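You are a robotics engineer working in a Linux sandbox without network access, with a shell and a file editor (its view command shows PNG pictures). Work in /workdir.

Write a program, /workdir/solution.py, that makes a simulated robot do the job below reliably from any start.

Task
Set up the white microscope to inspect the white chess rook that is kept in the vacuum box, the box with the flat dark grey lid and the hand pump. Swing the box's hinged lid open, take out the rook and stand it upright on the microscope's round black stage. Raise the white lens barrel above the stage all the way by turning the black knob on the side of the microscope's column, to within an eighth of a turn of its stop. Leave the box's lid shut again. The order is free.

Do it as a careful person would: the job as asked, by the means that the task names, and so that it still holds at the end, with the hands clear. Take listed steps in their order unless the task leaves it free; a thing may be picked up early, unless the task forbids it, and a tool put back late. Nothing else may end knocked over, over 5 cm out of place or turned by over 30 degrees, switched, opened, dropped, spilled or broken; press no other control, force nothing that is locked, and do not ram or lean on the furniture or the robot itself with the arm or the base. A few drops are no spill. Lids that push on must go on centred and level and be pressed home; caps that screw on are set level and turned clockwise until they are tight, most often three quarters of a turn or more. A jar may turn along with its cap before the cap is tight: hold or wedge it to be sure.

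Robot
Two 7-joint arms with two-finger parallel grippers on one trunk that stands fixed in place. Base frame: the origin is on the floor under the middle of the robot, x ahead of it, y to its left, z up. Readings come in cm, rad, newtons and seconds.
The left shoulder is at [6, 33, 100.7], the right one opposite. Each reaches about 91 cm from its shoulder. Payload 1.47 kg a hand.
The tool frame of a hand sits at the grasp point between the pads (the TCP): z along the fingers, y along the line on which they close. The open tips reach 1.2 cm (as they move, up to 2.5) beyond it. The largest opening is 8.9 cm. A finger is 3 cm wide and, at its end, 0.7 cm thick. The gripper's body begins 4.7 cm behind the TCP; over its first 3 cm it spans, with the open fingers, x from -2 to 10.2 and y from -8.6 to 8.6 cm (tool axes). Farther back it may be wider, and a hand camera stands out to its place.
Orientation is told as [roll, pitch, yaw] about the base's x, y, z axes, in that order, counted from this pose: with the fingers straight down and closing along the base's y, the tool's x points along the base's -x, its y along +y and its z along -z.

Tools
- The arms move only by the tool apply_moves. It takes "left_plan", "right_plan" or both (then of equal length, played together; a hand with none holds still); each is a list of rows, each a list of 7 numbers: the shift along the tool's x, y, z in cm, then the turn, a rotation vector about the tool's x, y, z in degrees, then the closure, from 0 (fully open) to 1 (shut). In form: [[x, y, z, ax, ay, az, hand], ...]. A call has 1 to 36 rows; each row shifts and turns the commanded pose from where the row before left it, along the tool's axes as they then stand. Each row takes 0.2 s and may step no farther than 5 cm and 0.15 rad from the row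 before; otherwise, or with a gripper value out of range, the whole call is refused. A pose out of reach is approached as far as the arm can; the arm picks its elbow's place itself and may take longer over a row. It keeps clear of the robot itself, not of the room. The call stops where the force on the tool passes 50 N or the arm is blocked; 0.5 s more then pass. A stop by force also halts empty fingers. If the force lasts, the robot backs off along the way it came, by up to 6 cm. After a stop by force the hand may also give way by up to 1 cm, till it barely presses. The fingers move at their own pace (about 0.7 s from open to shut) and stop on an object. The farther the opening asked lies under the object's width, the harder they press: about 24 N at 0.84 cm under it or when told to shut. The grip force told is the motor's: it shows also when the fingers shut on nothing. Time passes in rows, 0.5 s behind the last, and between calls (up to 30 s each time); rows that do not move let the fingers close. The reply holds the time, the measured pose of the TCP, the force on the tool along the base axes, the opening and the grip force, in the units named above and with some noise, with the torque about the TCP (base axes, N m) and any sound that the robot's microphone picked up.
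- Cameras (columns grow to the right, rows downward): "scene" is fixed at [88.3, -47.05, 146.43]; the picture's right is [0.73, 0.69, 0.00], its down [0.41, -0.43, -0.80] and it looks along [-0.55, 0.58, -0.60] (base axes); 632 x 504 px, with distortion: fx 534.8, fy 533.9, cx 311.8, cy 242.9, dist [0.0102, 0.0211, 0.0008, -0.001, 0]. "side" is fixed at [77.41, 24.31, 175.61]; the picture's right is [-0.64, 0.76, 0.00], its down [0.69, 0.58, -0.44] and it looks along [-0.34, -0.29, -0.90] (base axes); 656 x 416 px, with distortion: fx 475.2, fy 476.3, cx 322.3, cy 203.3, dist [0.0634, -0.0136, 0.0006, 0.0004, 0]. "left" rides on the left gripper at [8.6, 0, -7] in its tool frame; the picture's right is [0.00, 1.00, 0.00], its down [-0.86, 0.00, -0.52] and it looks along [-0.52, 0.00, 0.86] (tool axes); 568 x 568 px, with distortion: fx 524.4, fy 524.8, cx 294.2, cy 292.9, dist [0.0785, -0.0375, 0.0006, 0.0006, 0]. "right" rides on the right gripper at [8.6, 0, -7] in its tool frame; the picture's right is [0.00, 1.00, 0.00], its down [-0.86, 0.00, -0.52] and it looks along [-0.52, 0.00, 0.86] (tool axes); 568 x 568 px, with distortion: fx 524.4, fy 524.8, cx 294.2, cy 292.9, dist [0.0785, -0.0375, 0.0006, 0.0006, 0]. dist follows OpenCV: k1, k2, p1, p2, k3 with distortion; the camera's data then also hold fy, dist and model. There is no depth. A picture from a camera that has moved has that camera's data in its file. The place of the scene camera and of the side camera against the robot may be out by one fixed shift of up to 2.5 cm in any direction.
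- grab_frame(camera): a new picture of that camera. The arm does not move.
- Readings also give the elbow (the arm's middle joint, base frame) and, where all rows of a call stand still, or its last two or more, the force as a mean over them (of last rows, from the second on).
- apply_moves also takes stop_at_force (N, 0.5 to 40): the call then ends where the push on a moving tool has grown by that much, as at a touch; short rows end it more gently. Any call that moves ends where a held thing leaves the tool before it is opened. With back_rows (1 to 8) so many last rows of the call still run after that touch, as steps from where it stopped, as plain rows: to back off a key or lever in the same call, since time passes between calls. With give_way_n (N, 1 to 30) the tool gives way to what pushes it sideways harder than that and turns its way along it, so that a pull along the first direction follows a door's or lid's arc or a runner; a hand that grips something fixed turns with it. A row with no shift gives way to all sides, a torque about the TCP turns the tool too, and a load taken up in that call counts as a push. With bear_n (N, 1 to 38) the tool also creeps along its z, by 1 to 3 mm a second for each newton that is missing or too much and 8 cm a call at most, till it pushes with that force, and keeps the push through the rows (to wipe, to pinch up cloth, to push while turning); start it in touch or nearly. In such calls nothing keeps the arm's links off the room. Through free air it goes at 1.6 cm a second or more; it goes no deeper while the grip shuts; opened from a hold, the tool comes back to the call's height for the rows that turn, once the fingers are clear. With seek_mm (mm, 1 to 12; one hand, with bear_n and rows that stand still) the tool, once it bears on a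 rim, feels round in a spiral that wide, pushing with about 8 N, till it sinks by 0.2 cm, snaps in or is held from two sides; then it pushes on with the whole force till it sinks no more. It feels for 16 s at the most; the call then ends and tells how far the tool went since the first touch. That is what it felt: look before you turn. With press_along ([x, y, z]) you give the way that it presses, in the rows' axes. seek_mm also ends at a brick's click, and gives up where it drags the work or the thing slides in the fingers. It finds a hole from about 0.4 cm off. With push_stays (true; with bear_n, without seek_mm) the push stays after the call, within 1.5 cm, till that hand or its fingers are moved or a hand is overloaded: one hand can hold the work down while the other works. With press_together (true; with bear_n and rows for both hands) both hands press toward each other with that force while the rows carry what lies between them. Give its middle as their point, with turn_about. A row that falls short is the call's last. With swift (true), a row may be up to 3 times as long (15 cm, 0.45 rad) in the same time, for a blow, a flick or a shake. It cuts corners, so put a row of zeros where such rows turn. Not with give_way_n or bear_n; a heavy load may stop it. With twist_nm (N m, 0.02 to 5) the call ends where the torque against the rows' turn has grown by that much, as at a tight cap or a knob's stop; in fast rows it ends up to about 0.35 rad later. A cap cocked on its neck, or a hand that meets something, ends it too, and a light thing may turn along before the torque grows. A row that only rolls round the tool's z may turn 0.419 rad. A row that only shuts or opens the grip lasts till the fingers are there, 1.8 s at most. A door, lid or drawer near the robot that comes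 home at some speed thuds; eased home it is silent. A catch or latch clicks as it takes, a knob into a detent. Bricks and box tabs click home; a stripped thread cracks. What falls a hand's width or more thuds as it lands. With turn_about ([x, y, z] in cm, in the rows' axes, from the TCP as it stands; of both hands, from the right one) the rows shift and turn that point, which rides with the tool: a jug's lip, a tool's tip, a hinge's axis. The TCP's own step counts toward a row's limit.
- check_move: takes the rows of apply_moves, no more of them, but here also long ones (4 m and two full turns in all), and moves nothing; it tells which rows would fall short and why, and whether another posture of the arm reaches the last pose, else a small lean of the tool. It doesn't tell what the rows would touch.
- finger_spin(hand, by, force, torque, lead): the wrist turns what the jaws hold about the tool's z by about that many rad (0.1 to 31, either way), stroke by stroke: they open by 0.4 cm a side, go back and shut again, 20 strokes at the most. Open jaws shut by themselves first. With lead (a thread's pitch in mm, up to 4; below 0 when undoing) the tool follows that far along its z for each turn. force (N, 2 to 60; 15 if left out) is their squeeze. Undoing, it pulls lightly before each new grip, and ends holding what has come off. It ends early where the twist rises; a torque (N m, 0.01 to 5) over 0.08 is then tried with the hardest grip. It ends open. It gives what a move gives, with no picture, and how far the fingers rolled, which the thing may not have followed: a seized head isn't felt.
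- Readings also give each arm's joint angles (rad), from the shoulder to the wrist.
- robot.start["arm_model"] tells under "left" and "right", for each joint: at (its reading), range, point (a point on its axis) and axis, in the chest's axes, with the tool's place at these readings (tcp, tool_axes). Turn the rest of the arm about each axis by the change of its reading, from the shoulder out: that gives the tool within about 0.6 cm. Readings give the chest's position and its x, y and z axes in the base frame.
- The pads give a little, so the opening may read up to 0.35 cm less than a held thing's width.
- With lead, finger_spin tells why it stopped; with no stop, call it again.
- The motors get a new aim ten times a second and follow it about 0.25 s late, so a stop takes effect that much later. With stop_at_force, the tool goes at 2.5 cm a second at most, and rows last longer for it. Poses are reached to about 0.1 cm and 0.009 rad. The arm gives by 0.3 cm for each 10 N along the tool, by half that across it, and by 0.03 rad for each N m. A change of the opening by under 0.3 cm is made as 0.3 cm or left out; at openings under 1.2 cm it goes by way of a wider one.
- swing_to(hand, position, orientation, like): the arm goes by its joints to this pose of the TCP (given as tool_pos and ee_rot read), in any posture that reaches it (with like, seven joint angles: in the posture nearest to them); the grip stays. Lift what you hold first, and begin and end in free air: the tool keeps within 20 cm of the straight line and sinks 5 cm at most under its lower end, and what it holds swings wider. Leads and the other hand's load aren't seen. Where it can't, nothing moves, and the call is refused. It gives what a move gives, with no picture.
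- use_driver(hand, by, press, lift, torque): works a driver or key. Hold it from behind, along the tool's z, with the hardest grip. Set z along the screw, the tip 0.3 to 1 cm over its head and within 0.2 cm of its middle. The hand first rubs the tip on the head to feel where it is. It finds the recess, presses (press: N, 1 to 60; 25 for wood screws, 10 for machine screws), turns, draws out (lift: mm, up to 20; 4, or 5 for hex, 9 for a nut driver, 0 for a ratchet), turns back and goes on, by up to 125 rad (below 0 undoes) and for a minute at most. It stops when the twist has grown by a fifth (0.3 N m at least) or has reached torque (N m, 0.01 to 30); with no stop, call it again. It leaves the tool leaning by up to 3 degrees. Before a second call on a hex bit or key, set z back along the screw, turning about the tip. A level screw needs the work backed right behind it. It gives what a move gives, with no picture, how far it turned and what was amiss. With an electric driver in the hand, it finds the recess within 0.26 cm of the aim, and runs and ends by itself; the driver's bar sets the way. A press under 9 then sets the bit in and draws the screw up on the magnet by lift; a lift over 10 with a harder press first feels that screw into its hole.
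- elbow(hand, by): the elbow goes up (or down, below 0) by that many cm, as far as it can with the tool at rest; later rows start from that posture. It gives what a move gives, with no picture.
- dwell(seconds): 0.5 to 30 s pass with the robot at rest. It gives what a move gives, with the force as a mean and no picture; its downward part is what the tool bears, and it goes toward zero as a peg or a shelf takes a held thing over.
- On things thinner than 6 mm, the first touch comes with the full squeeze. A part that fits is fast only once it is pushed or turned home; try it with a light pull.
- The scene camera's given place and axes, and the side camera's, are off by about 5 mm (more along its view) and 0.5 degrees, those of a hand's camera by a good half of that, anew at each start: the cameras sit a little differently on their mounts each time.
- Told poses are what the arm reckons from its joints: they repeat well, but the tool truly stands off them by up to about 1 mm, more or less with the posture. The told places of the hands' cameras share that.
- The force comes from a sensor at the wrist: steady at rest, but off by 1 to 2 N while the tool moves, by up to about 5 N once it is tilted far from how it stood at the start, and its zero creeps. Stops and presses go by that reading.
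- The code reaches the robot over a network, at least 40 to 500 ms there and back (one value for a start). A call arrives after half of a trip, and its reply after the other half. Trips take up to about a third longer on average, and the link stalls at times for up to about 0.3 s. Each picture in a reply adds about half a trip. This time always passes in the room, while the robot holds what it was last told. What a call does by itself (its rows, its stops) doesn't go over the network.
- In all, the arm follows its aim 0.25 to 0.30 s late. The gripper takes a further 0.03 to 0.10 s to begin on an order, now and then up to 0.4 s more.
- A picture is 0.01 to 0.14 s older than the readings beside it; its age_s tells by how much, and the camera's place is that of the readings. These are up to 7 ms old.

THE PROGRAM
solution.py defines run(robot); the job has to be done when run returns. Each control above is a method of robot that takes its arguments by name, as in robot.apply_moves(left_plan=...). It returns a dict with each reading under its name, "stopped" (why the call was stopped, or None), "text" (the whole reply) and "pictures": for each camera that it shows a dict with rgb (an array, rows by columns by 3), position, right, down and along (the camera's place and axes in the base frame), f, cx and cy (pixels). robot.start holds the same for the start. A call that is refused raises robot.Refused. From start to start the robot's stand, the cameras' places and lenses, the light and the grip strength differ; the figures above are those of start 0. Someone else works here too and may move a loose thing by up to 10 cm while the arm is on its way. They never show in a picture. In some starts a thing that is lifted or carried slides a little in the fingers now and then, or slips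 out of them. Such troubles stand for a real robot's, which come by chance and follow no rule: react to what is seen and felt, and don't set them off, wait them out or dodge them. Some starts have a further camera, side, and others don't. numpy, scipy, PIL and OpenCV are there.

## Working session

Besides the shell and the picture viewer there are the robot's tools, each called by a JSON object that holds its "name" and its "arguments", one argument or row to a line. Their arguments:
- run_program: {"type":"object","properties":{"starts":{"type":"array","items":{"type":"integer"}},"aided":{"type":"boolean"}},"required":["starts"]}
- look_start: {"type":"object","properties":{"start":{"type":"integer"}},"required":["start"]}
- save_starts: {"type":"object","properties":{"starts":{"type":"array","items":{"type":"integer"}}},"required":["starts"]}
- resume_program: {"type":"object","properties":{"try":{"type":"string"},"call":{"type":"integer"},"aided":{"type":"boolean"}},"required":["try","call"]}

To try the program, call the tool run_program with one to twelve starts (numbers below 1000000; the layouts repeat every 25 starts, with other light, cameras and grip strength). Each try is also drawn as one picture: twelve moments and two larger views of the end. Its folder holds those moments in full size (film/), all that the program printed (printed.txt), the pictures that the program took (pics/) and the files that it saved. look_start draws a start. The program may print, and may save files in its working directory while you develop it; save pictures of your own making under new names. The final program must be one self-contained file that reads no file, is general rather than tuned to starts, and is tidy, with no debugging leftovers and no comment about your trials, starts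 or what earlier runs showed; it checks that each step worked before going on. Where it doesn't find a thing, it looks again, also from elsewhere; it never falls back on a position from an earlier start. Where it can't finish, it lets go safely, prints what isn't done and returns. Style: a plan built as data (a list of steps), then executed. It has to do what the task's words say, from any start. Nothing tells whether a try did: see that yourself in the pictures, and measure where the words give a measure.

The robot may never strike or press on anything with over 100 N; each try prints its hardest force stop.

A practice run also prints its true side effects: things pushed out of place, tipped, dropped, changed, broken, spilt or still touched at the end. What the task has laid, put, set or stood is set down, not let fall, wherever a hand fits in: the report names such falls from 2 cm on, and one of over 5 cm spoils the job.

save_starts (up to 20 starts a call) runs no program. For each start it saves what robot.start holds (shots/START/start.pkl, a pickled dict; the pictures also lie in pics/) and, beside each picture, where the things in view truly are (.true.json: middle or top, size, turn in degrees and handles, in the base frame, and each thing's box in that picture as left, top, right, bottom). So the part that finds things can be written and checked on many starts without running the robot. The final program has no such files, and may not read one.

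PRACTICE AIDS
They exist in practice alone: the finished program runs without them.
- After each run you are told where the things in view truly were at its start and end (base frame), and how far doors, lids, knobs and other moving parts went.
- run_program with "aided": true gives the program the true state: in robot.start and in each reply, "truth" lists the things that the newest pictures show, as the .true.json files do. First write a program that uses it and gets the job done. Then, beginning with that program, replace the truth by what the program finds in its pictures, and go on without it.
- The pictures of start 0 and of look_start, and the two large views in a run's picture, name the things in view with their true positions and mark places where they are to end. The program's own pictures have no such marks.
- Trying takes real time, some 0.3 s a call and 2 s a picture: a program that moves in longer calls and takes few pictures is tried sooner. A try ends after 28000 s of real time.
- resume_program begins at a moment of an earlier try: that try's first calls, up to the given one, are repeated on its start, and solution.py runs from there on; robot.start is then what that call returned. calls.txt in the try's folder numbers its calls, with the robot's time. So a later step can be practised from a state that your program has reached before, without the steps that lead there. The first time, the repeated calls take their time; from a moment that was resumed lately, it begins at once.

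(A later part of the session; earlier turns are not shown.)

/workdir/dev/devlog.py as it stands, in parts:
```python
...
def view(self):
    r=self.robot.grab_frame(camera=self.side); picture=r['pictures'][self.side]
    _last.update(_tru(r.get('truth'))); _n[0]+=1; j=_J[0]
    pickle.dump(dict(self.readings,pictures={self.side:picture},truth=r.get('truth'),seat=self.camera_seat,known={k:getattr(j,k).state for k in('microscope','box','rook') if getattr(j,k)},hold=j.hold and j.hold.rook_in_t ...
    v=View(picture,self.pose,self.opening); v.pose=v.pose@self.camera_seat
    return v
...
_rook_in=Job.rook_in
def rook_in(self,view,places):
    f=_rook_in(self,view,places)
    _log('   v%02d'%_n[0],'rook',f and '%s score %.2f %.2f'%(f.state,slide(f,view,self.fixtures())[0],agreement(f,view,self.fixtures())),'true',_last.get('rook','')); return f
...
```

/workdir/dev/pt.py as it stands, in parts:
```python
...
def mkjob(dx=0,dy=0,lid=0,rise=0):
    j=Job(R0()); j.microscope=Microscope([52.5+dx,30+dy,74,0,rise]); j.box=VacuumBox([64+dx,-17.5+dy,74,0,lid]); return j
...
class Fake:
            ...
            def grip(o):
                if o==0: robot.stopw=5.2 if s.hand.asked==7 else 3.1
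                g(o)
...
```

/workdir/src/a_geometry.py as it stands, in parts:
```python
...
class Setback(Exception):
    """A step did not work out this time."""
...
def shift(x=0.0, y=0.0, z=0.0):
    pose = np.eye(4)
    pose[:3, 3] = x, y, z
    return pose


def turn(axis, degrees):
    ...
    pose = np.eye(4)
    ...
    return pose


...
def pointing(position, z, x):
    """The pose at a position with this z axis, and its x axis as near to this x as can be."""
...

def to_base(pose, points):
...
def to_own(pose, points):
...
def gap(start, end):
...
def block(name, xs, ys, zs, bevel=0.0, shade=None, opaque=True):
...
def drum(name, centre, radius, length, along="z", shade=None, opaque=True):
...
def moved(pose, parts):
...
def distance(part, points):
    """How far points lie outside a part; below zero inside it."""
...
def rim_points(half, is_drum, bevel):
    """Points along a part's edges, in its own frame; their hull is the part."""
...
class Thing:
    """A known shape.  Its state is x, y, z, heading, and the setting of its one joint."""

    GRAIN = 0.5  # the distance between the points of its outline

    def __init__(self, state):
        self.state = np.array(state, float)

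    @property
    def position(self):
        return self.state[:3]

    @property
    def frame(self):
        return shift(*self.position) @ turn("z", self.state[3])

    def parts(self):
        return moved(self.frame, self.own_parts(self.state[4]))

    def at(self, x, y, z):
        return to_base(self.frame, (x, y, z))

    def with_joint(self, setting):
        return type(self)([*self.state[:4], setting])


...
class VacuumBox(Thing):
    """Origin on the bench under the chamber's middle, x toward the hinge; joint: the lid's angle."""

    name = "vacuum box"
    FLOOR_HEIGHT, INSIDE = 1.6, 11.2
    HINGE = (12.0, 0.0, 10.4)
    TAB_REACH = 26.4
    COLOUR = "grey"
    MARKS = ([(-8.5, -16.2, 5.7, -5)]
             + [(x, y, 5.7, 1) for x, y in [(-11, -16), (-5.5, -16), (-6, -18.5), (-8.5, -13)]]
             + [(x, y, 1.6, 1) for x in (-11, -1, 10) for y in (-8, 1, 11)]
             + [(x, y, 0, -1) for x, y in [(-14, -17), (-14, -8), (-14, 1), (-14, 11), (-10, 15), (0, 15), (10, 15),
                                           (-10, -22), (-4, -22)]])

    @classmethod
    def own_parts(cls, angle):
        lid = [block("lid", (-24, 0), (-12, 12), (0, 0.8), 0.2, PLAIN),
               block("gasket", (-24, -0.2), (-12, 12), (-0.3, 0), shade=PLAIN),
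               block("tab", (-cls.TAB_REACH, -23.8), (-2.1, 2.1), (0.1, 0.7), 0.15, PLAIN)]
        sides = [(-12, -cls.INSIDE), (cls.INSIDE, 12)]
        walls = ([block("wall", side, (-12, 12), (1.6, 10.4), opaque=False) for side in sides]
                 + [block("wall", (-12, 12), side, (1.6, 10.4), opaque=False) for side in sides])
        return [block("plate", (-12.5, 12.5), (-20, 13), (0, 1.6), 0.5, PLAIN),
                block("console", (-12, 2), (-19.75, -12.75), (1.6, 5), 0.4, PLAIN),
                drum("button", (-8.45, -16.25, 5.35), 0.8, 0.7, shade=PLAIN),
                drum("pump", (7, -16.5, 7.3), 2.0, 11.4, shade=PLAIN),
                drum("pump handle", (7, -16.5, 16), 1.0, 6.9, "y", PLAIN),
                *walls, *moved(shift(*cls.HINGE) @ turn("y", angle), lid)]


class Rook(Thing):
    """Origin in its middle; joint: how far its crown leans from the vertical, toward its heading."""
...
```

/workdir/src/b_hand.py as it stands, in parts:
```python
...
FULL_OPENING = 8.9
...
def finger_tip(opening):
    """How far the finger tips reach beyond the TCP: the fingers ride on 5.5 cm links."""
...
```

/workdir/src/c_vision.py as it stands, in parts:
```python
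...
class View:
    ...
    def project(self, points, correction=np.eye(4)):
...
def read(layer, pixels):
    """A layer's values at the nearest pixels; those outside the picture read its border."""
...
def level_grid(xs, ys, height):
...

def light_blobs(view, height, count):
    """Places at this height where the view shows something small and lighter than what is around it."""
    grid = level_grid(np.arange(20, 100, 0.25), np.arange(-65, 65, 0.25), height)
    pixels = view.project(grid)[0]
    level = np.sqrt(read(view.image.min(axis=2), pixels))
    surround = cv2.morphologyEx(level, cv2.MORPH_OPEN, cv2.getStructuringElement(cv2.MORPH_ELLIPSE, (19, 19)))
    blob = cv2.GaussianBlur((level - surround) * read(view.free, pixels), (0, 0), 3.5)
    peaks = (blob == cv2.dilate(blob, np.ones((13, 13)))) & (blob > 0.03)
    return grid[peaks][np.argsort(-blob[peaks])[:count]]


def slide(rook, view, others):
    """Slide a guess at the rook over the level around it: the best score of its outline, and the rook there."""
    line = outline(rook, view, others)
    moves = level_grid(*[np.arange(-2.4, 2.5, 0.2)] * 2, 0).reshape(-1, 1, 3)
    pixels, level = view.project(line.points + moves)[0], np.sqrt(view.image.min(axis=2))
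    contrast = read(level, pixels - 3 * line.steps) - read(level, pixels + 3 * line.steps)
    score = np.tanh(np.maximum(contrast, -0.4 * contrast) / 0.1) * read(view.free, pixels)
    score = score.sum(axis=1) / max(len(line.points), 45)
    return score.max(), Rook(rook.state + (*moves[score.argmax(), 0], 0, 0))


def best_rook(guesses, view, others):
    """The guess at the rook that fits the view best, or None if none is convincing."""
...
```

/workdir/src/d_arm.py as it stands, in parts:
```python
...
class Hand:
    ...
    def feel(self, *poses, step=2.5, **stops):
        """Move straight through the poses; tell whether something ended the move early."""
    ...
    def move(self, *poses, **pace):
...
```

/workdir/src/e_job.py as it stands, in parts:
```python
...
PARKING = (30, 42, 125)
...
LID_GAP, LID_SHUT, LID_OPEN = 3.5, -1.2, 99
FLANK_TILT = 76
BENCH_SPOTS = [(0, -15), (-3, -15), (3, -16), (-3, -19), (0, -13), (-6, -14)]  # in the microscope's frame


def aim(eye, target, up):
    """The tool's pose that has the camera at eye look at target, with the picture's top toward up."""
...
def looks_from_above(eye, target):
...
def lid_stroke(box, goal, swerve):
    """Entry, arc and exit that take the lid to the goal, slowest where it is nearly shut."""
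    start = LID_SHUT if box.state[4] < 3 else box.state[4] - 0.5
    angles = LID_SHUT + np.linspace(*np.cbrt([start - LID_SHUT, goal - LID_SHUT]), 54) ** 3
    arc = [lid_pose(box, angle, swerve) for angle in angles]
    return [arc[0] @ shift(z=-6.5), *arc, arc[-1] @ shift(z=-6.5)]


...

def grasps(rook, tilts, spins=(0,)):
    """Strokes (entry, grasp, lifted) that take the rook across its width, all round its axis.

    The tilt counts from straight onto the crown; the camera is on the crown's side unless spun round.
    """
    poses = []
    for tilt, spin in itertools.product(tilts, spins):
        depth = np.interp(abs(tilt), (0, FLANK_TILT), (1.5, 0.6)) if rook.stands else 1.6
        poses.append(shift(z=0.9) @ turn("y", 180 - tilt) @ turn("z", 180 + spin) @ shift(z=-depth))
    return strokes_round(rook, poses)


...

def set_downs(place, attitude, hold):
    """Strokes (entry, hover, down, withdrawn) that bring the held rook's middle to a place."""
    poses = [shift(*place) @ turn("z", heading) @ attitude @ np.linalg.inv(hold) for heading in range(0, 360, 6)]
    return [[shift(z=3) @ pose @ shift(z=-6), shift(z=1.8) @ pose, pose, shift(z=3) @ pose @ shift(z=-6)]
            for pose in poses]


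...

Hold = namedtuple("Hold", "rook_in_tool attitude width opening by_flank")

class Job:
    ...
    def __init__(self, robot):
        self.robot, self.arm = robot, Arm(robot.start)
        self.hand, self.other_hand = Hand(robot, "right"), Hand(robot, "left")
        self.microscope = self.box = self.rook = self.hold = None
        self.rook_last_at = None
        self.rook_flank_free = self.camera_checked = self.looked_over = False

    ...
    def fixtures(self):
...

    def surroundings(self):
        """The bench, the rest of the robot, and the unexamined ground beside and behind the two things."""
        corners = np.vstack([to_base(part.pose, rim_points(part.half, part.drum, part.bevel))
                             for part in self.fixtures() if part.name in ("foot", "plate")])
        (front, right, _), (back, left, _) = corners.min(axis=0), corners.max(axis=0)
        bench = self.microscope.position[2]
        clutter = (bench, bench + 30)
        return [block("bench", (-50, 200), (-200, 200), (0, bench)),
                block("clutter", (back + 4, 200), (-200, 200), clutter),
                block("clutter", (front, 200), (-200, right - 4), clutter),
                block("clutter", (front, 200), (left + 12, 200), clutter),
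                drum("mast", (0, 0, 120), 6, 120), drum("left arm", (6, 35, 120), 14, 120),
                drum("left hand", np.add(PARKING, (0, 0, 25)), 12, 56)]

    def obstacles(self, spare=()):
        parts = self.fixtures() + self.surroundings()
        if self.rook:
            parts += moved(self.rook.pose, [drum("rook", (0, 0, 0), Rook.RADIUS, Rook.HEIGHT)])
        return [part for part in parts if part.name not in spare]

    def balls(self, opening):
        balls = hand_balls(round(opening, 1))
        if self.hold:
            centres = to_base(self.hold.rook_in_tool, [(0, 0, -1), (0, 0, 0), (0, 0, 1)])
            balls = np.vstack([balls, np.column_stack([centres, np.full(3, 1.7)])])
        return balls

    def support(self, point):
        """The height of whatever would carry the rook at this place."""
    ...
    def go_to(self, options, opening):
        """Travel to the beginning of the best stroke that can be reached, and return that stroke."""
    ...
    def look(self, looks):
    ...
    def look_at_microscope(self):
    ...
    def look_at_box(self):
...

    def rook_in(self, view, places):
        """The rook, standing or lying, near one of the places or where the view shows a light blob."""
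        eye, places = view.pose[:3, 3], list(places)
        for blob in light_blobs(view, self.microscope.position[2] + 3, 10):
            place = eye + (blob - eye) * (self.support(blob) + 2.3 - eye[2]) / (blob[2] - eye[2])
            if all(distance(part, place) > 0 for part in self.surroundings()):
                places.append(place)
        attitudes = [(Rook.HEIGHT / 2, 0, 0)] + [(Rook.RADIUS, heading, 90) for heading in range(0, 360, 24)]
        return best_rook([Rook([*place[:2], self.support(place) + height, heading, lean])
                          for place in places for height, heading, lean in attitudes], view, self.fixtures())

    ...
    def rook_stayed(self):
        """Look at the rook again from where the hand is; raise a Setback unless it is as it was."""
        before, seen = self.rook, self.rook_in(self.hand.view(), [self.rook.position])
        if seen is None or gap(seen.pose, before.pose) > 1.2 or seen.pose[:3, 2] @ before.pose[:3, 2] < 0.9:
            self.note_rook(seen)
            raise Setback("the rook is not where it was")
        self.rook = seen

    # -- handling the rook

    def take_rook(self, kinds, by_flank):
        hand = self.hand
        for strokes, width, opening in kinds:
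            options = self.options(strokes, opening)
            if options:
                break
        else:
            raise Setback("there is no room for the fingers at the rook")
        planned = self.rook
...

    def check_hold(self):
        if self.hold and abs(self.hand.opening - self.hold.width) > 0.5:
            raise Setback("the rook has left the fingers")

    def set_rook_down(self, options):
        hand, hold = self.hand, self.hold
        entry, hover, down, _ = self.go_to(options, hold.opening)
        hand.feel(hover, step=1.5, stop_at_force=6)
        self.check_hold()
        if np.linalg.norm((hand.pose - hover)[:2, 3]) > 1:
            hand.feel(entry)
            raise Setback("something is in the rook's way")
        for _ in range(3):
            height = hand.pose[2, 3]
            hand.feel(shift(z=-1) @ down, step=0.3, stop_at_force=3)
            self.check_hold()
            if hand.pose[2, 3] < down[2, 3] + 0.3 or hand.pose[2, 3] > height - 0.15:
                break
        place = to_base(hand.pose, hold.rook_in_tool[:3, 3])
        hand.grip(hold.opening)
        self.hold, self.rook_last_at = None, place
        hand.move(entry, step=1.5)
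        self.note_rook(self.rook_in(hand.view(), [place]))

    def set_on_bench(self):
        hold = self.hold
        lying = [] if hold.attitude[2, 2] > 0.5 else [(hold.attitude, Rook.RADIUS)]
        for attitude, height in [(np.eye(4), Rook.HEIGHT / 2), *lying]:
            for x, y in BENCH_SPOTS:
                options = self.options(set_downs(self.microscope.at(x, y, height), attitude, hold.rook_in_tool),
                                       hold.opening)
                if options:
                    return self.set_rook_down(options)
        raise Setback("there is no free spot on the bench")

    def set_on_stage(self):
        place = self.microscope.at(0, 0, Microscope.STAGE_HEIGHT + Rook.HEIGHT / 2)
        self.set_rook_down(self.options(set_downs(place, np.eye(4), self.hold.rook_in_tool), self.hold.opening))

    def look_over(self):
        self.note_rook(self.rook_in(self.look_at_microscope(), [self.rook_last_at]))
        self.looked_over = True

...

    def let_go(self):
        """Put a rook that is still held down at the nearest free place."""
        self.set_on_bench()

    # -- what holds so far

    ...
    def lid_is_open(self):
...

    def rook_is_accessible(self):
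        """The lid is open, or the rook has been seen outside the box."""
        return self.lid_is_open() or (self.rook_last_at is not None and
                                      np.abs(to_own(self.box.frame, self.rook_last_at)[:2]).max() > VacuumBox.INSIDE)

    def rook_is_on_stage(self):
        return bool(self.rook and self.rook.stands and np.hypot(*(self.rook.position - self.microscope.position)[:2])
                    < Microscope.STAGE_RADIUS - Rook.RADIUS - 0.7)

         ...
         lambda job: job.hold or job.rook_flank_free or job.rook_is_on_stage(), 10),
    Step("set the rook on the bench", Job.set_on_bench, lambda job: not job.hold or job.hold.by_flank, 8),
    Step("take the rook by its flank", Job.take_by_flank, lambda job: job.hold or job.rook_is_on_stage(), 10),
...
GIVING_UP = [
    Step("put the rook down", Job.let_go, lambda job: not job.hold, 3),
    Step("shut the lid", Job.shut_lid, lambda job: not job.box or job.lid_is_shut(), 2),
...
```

{"name": "resume_program", "arguments": {
  "try": "015_start11",
  "call": 103,
  "aided": true
}}

```text
start 11: the program ran to its end; ended at 229 s after 9 calls; force stops 0; side effects: none; picture: runs/016_start11/film.png
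truly, at the start (base frame, cm): vacuum box lid middle [63.8, -22.5, 84.7], turned to -0.0 degrees (shut 0.0, open 100.0); resin rook middle [64.0, -22.5, 78.2], turned -90.0 degrees; microscope stage top [52.5, 25.0, 77.0], turned -90.0 degrees; microscope focus knob middle [63.0, 20.3, 89.0], turned to 300.0 degrees (shut 0.0, open 300.0)
truly, at the end (base frame, cm): vacuum box lid middle [63.8, -22.5, 84.7], turned to -0.0 degrees (shut 0.0, open 100.0); resin rook middle [52.6, 25.1, 79.6], turned -36.0 degrees; microscope stage top [52.5, 25.0, 77.0], turned -90.0 degrees; microscope focus knob middle [63.0, 20.3, 89.0], turned to 2.7 degrees (shut 0.0, open 300.0); vacuum box middle [64.1, -26.0, 80.5], turned -90.0 degrees; vacuum box vent button middle [55.5, -38.7, 79.4], slid to -0.0 (shut 0.0, open 0.3); vacuum pump handle middle [71.0, -39.0, 90.0], slid to -0.0 (shut 0.0, open 7.0); microscope power switch middle [44.9, 17.8, 78.3], turned to -24.0 degrees (shut -24.0, open 24.0); keystone jack middle [72.1, -53.7, 75.5], turned -114.0 degrees; jacks bin middle [76.5, -51.0, 76.2], turned -90.0 degrees; insert press power switch middle [88.4, -2.8, 79.5], turned to -24.0 degrees (shut -24.0, open 24.0); microscope cord middle [70.4, 15.8, 74.9]; microscope head middle [54.2, 25.0, 92.2], slid to 0.03 (shut 0.0, open 3.7)
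truly, parts that move: vacuum box lid turns from 0 (shut) to 100 (open) degrees: -0 at the start, -0 to 98.9 on the way, -0 at the end; microscope focus knob turns from 0 (shut) to 300 (open) degrees: 300 at the start, 2.5 to 300 on the way, 2.7 at the end; microscope head slides from 0 (shut) to 37 (open) mm: 36 at the start, 0.3 to 36 on the way, 0.3 at the end; microscope power switch turns from -24 (shut) to 24 (open) degrees: -24 at the start, -24 to -24 on the way, -24 at the end; insert press power switch turns from -24 (shut) to 24 (open) degrees: -24 at the start, -24 to -24 on the way, -24 at the end; insert press handle slides from 0 (shut) to 62 (open) mm: -0 at the start, -0 to -0 on the way, -0 at the end; vacuum pump handle slides from 0 (shut) to 70 (open) mm: -0 at the start, -0 to -0 on the way, -0 at the end; vacuum box vent button slides from 0 (shut) to 3 (open) mm: -0 at the start, -0 to -0 on the way, -0 at the end
37 [ 50.07 -21.34  87.38] [ 50.2  -21.32  87.28] [2.6] []
1.52 [1.9] [] [-1.   0.2 -1.7] [-0.18  0.01  0.07]
1.04 [1.5] [] [-0.8 -0.2 -1.9] [-0.16  0.    0.09]
0.62 [1.0] [] [-0.2 -0.1 -1.9] [-0.18 -0.01  0.05]
0.26 [0.6] [] [-2.  -1.5 -2. ] [-0.13  0.    0.04]
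-0.05 [0.4] [] [-1.3 -0.8 -1.4] [-0.15  0.    0.09]
-0.32 [0.1] [] [-0.9 -0.6 -1.3] [-0.17  0.02  0.08]
-0.54 [-0.0] [] [-0.5 -0.5 -0.4] [-0.13  0.04  0.1 ]
-0.72 [-0.0] [] [ 0.  -0.3 -0.3] [-0.12  0.01  0.07]
-1.20 [-0.0] [] [ 0.1 -0.6 -0.2] [-0.12  0.    0.1 ]
```

```bash
cd /workdir; cp -r src /tmp/src_bak1; python - <<'E'
s=open('src/e_job.py').read()
def rep(a,b):
    global s
    assert s.count(a)==1,a
    s=s.replace(a,b)
def span(a,b,new):
    global s
    i=s.index(a); j=s.index(b,i); s=s[:i]+new+s[j:]
rep("goal - LID_SHUT]), 54) ** 3","goal - LID_SHUT]), 72) ** 3")
span('def grasps(rook','def set_downs(','''def grasps(rook, tilts, depth, spins=(0,)):
    """Strokes (entry, grasp, lifted) that take the rook across its width, all round its axis.

    The tilt counts from straight onto the crown, and the finger tips reach past the rook's middle by
    about the depth.  The camera is on the crown's side unless spun round.
    """
    return strokes_round(rook, [shift(z=0.9 * np.sign(rook.crown_up + 0.5)) @ turn("y", 180 - tilt) @ turn("z", 180 + spin)
                                @ shift(z=depth - 1.5) for tilt, spin in itertools.product(tilts, spins)])


def flank_grasps(rook):
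    return grasps(rook, [FLANK_TILT], 0.9) if rook.stands else []


def top_grasps(rook):
    """Ways to take the rook from above, the best first: strokes, the width they hold, the fingers' opening."""
    if rook.lies:
        tiers = [grasps(rook, tilts, -0.1, (0, 180)) for tilts in ([60, 45], [90, 105, 120], [30, 135])]
    elif rook.stands:
        tiers = [grasps(rook, [0], 1.8), *(grasps(rook, [tilt, -tilt], 0) for tilt in (0, 15, 30))]
    else:
        tiers = [grasps(rook, [180 - tilt], 0, (0, 180)) for tilt in (45, 30, 15, 0)]
    ways = [(strokes, 2 * Rook.RADIUS, opening) for strokes in tiers for opening in (5.5, 4.3)]
    if rook.lies:
        ends = [pointing((-1.6, 0, 0), (1, 0, 0), (0, side, 0)) for side in (-1, 1)]
        ways += [(strokes_round(rook, ends), Rook.HEIGHT, opening) for opening in (7.2, 6.2)]
    return ways


def strokes_round(rook, poses):
    poses = [rook.pose @ turn("z", roll) @ pose for pose in poses for roll in range(0, 360, 15)]
    return [[shift(z=4) @ pose @ shift(z=-5), pose, shift(z=11 if pose[2, 2] < -0.4 else 4.5) @ pose] for pose in poses]


''')
rep('''Hold = namedtuple("Hold", "rook_in_tool attitude width opening by_flank")''','''Hold = namedtuple("Hold", "rook_in_tool width opening by_flank")''')
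rep('''        self.rook_last_at = None
''','''        self.rook_last_at, self.bumps = None, []
''')
span('    def surroundings(self):','    def balls(self','''    def surroundings(self):
        """The bench, the rest of the robot, and the unexamined ground beside and behind the things."""
        corners = np.vstack([to_base(part.pose, rim_points(part.half, part.drum, part.bevel))
                             for part in self.fixtures() if part.name in ("foot", "plate")])
        if self.rook_last_at is not None:
            corners = np.vstack([corners, self.rook_last_at + (5, -5, 0)])
        (front, right, _), (back, left, _) = corners.min(axis=0), corners.max(axis=0)
        bench = self.microscope.position[2]
        clutter = (bench, bench + 30)
        return [block("bench", (-50, 200), (-200, 200), (0, bench)),
                block("clutter", (back + 4, 200), (-200, 200), clutter),
                block("clutter", (front, 200), (-200, right - 4), clutter),
                block("clutter", (front, 200), (left + 12, 200), clutter),
                drum("mast", (0, 0, 120), 6, 120), drum("left arm", (6, 35, 120), 14, 120),
                drum("left hand", np.add(PARKING, (0, 0, 25)), 12, 56)]

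    def obstacles(self, spare=()):
        parts = self.fixtures() + self.surroundings() + self.bumps
        if self.rook:
            parts += moved(self.rook.pose, [drum("rook", (0, 0, 0), Rook.RADIUS, Rook.HEIGHT)])
        return [part for part in parts if part.name not in spare]

''')
span('    def rook_in(self, view','    # -- handling the rook','''    def rook_in(self, view, around, radius=13):
        """The rook, in any attitude, at a place or at one of the light blobs within a radius of it."""
        eye, places = view.pose[:3, 3], [around]
        for blob in light_blobs(view, (*around[:2], self.microscope.position[2] + 3), radius)[:8]:
            places.append(eye + (blob - eye) * (self.support(blob) + 2.3 - eye[2]) / (blob[2] - eye[2]))
        attitudes = [(Rook.HEIGHT / 2, 0, 0)] + [(Rook.RADIUS, heading, 90) for heading in range(0, 360, 24)]
        return best_rook([Rook([*place[:2], self.support(place) + height, heading, lean])
                          for place in places for height, heading, lean in attitudes], view, self.fixtures())

    def note_rook(self, rook):
        if rook:
            if self.rook_last_at is None or np.linalg.norm(rook.position - self.rook_last_at) > 1.2:
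                self.bumps = []
            self.rook_last_at = rook.position
        self.rook = rook
        self.rook_flank_free = bool(rook and self.options(flank_grasps(rook), 5.5))

    def look_for_rook(self, place, span, radius):
        """Look at a place from this far, from above or else from a side that nothing hides."""
        place = np.array([*place[:2], self.support(place) + 2.5])
        for rise, side in [(75, 190), (60, 180), (60, 270), (42, 270), (42, 215)]:
            eye = place + span * (turn("z", side) @ turn("y", -rise))[:3, 0]
            sight = np.linspace(place, eye, 40)
            if all(distance(part, sight).min() > 1.2 for part in self.fixtures() if part.opaque):
                looks = looks_from_above(eye, place)
                if self.options(looks, FULL_OPENING):
                    return self.rook_in(self.look(looks), place, radius)
        return None

    def find_rook(self):
        """Search outward from where the rook was last.  Outside the box it takes two looks to be sure of it."""
        first = self.box.position if self.rook_last_at is None else self.rook_last_at
        others = ([self.box.at(x, y, 0) for x, y in SEARCH_BY_BOX]
                  + [self.microscope.at(x, y, 0) for x, y in SEARCH_BY_MICROSCOPE])
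        for place in [first, *sorted(others, key=lambda place: np.linalg.norm(place - first))]:
            rook = self.look_for_rook(place, 42, 22)
            if rook and not self.box.contains(rook.position):
                rook = self.look_for_rook(rook.position, 32, 2)
            if rook:
                return self.note_rook(rook)
        self.look_at_box()
        raise Setback("the rook is not to be seen")

    def rook_stayed(self):
        """Look at the rook again from where the hand is; raise a Setback unless it is as it was."""
        before, seen = self.rook, self.rook_in(self.hand.view(), self.rook.position)
        if seen is None or gap(seen.pose, before.pose) > 1.2 or seen.pose[:3, 2] @ before.pose[:3, 2] < 0.9:
            self.note_rook(seen)
            raise Setback("the rook is not where it was")
        self.rook = seen

''')
span('    def take_rook(self','    def check_hold(self','''    def take_rook(self, ways, by_flank):
        hand = self.hand
        for strokes, width, opening in ways:
            options = self.options(strokes, opening)
            if options:
                break
        else:
            self.note_rook(None)
            raise Setback("there is no room for the fingers at the rook")
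        planned = self.rook
        stroke = self.go_to(options, opening)
        self.rook_stayed()
        turned = self.rook.state[3] - planned.state[3] if planned.lies else 0
        nudge = shift(*self.rook.position) @ turn("z", turned) @ shift(*-planned.position)
        entry, grasp, lifted = (nudge @ pose for pose in stroke)
        try:
            hand.move(entry)
            if hand.feel(grasp, step=1, stop_at_force=8):
                self.bumps += moved(hand.pose, [drum("bump", (0, side * (opening / 2 + 0.6), finger_tip(opening) + 0.6),
                                                     0.6, 1.2) for side in (-1, 1)])
                raise Setback("something is in the fingers' way")
            hand.grip(0)
            if abs(hand.opening - width) > 0.4:
                raise Setback("the rook is not between the fingers")
        except Setback:
            hand.grip(opening)
            hand.feel(entry)
            self.note_rook(None)
            raise
        middle, axis = (np.linalg.inv(grasp) @ self.rook.pose)[:3, [3, 2]].T
        aside = (0, 0, 1) if width == Rook.HEIGHT else np.cross((0, 1, 0), axis)
        self.rook, self.hold = None, Hold(pointing(middle, axis, aside), width, min(opening, width + 1.6), by_flank)
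        self.bumps = []
        hand.move(lifted, step=1.5)
        self.check_hold()

    def take_from_above(self):
        self.take_rook(top_grasps(self.rook), by_flank=False)

    def take_by_flank(self):
        self.take_rook([(flank_grasps(self.rook), 2 * Rook.RADIUS, 5.5)], by_flank=True)

''')
rep("self.note_rook(self.rook_in(hand.view(), [place]))","self.note_rook(self.rook_in(hand.view(), place))")
rep("self.rook_in(self.look_at_microscope(), [self.rook_last_at])","self.rook_in(self.look_at_microscope(), self.rook_last_at)")
span('    def set_on_bench(self):','    def set_on_stage(self','''    def set_on_bench(self):
        """Stand the rook on a free spot if the hold allows that, else lay it there."""
        hold = self.hold
        for leans, height in ([0], Rook.HEIGHT / 2), ([90, -90], Rook.RADIUS):
            for x, y in BENCH_SPOTS:
                strokes = [stroke for lean in leans
                           for stroke in set_downs(self.microscope.at(x, y, height), lean, hold.rook_in_tool)]
                if options := self.options(strokes, hold.opening):
                    return self.set_rook_down(options)
        raise Setback("there is no free spot on the bench")

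''')
rep("set_downs(place, np.eye(4), self.hold.rook_in_tool)","set_downs(place, 0, self.hold.rook_in_tool)")
span('def set_downs(','    return [[shift(z=3) @ pose','''def set_downs(place, lean, rook_in_tool):
    """Strokes (entry, hover, down, withdrawn) that bring the held rook's middle to a place."""
    poses = [Rook([*place, heading, lean]).pose @ np.linalg.inv(rook_in_tool) for heading in range(0, 360, 6)]
''')
span('    def rook_is_accessible(self):','    def rook_is_on_stage(self','''    def rook_is_accessible(self):
        return self.lid_is_open() or (self.rook_last_at is not None and not self.box.contains(self.rook_last_at))

''')
rep('''    def let_go(self):
        """Put a rook that is still held down at the nearest free place."""
        self.set_on_bench()

''','')
rep("Job.let_go","Job.set_on_bench")
rep('''(-6, -14)]  # in the microscope's frame
''','''(-6, -14)]  # in the microscope's frame
SEARCH_BY_BOX = [(0, 0), (-18, 0), (-18, -24), (2, 20), (20, 18)]
SEARCH_BY_MICROSCOPE = [(0, 0), (-2, -18), (24, -16), (22, 4), (0, 16)]
''')
s=s.replace('shift(z=0.9 * np.sign(rook.crown_up + 0.5))','shift(z=0.9 if rook.lies or rook.stands else -0.9)')
open('src/e_job.py','w').write(s)

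s=open('src/a_geometry.py').read()
rep('''    @property
    def pose(self):
        """Its own frame''','''    @property
    def lies(self):
        return self.state[4] == 90

    @property
    def pose(self):
        """Its own frame''')
rep('''    @classmethod
    def own_parts(cls, angle):''','''    def contains(self, point):
        return np.abs(to_own(self.frame, point)[:2]).max() < self.INSIDE

    @classmethod
    def own_parts(cls, angle):''')
open('src/a_geometry.py','w').write(s)

s=open('src/c_vision.py').read()
span('def light_blobs(','def slide(','''def light_blobs(view, middle, radius):
    """Places on a level around the middle that look small and lighter than their surroundings, clearest first."""
    grid = level_grid(*[np.arange(-radius - 4, radius + 4, 0.25)] * 2, 0) + middle
    pixels = view.project(grid)[0]
    level = np.sqrt(read(view.image.min(axis=2), pixels))
    surround = cv2.morphologyEx(level, cv2.MORPH_OPEN, cv2.getStructuringElement(cv2.MORPH_ELLIPSE, (19, 19)))
    blob = cv2.GaussianBlur((level - surround) * read(view.free, pixels), (0, 0), 3.5)
    peaks = (blob == cv2.dilate(blob, np.ones((13, 13)))) & (blob > 0.03)
    peaks &= np.linalg.norm(grid - middle, axis=2) < radius
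    return grid[peaks][np.argsort(-blob[peaks])]


''')
open('src/c_vision.py','w').write(s)
s=open('dev/devlog.py').read()
s=s.replace("def rook_in(self,view,places):\n    f=_rook_in(self,view,places)","def rook_in(self,view,*a):\n    f=_rook_in(self,view,*a)")
open('dev/devlog.py','w').write(s)
E
cat > /tmp/a.py <<'E'
exec(open('/workdir/dev/pt.py').read())
def first(j,rook):
    j.rook=rook; j.rook_last_at=rook.position
    for k,(st,w,o) in enumerate(top_grasps(rook)):
        op=j.options(st,o)
        if op: return k
    return -1
for dx,dy in ((0,0),(-5,-10)):
    j=mkjob(dx,dy,99,3.6); j.hand.readings=dict(j.hand.readings)
    for R in (0,6,8,9,9.5):
        print(dx,dy,R,[first(j,Rook([*j.box.at(R*np.cos(a),R*np.sin(a),4.2),0,0])) for a in np.radians(np.arange(0,360 if R else 1,22.5))],flush=True)
E
time python /tmp/a.py
```

```text
0 0 0 [0]
0 0 6 [0, 0, 0, 0, 0, 0, 0, 0, 0, 0, 0, 0, 0, 0, 0, 0]
0 0 8 [4, 0, 4, 0, 0, 0, 4, 0, 0, 0, 4, 0, 0, 0, 4, 0]
0 0 9 [4, 4, 4, 2, 2, 2, 4, 2, 2, 2, 4, 2, 2, 2, 4, 4]
0 0 9.5 [-1, 5, 6, 5, -1, 5, 6, 5, -1, 5, 6, 5, -1, 5, 6, 5]
-5 -10 0 [0]
-5 -10 6 [0, 0, 0, 0, 0, 0, 0, 0, 0, 0, 0, 0, 0, 0, 0, 0]
-5 -10 8 [4, 0, 4, 0, 0, 0, 4, 0, 0, 0, 4, 0, 0, 0, 4, 0]
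-5 -10 9 [4, 4, 4, 2, 2, 2, 4, 2, 2, 2, 4, 2, 2, 2, 4, 4]
-5 -10 9.5 [-1, 5, 6, 5, -1, 5, 6, 5, -1, 5, 6, 5, -1, 5, 6, 5]
real	1m14.572s
user	1m13.088s
sys	0m0.118s
```

```bash
cd /workdir; ls; ls src dev; wc -l src/*.py; cat dev/build.sh
```

```text
__pycache__
dev
pics
runs
shots
solution.py
src
start0
view
dev:
build.sh
calib.py
cam.py
devlog.py
gridview.py
kin.py
lib0.py
mont.py
pt.py
summ.py
truth.py
vt.py

src:
a_geometry.py
b_hand.py
c_vision.py
d_arm.py
e_job.py
  252 src/a_geometry.py
   42 src/b_hand.py
  221 src/c_vision.py
  196 src/d_arm.py
  541 src/e_job.py
 1252 total
#!/bin/bash
# build.sh [extra files...]
cd /workdir; cat src/[a-z]_*.py "$@" > solution.py; python -m py_compile solution.py && wc -l solution.py
```

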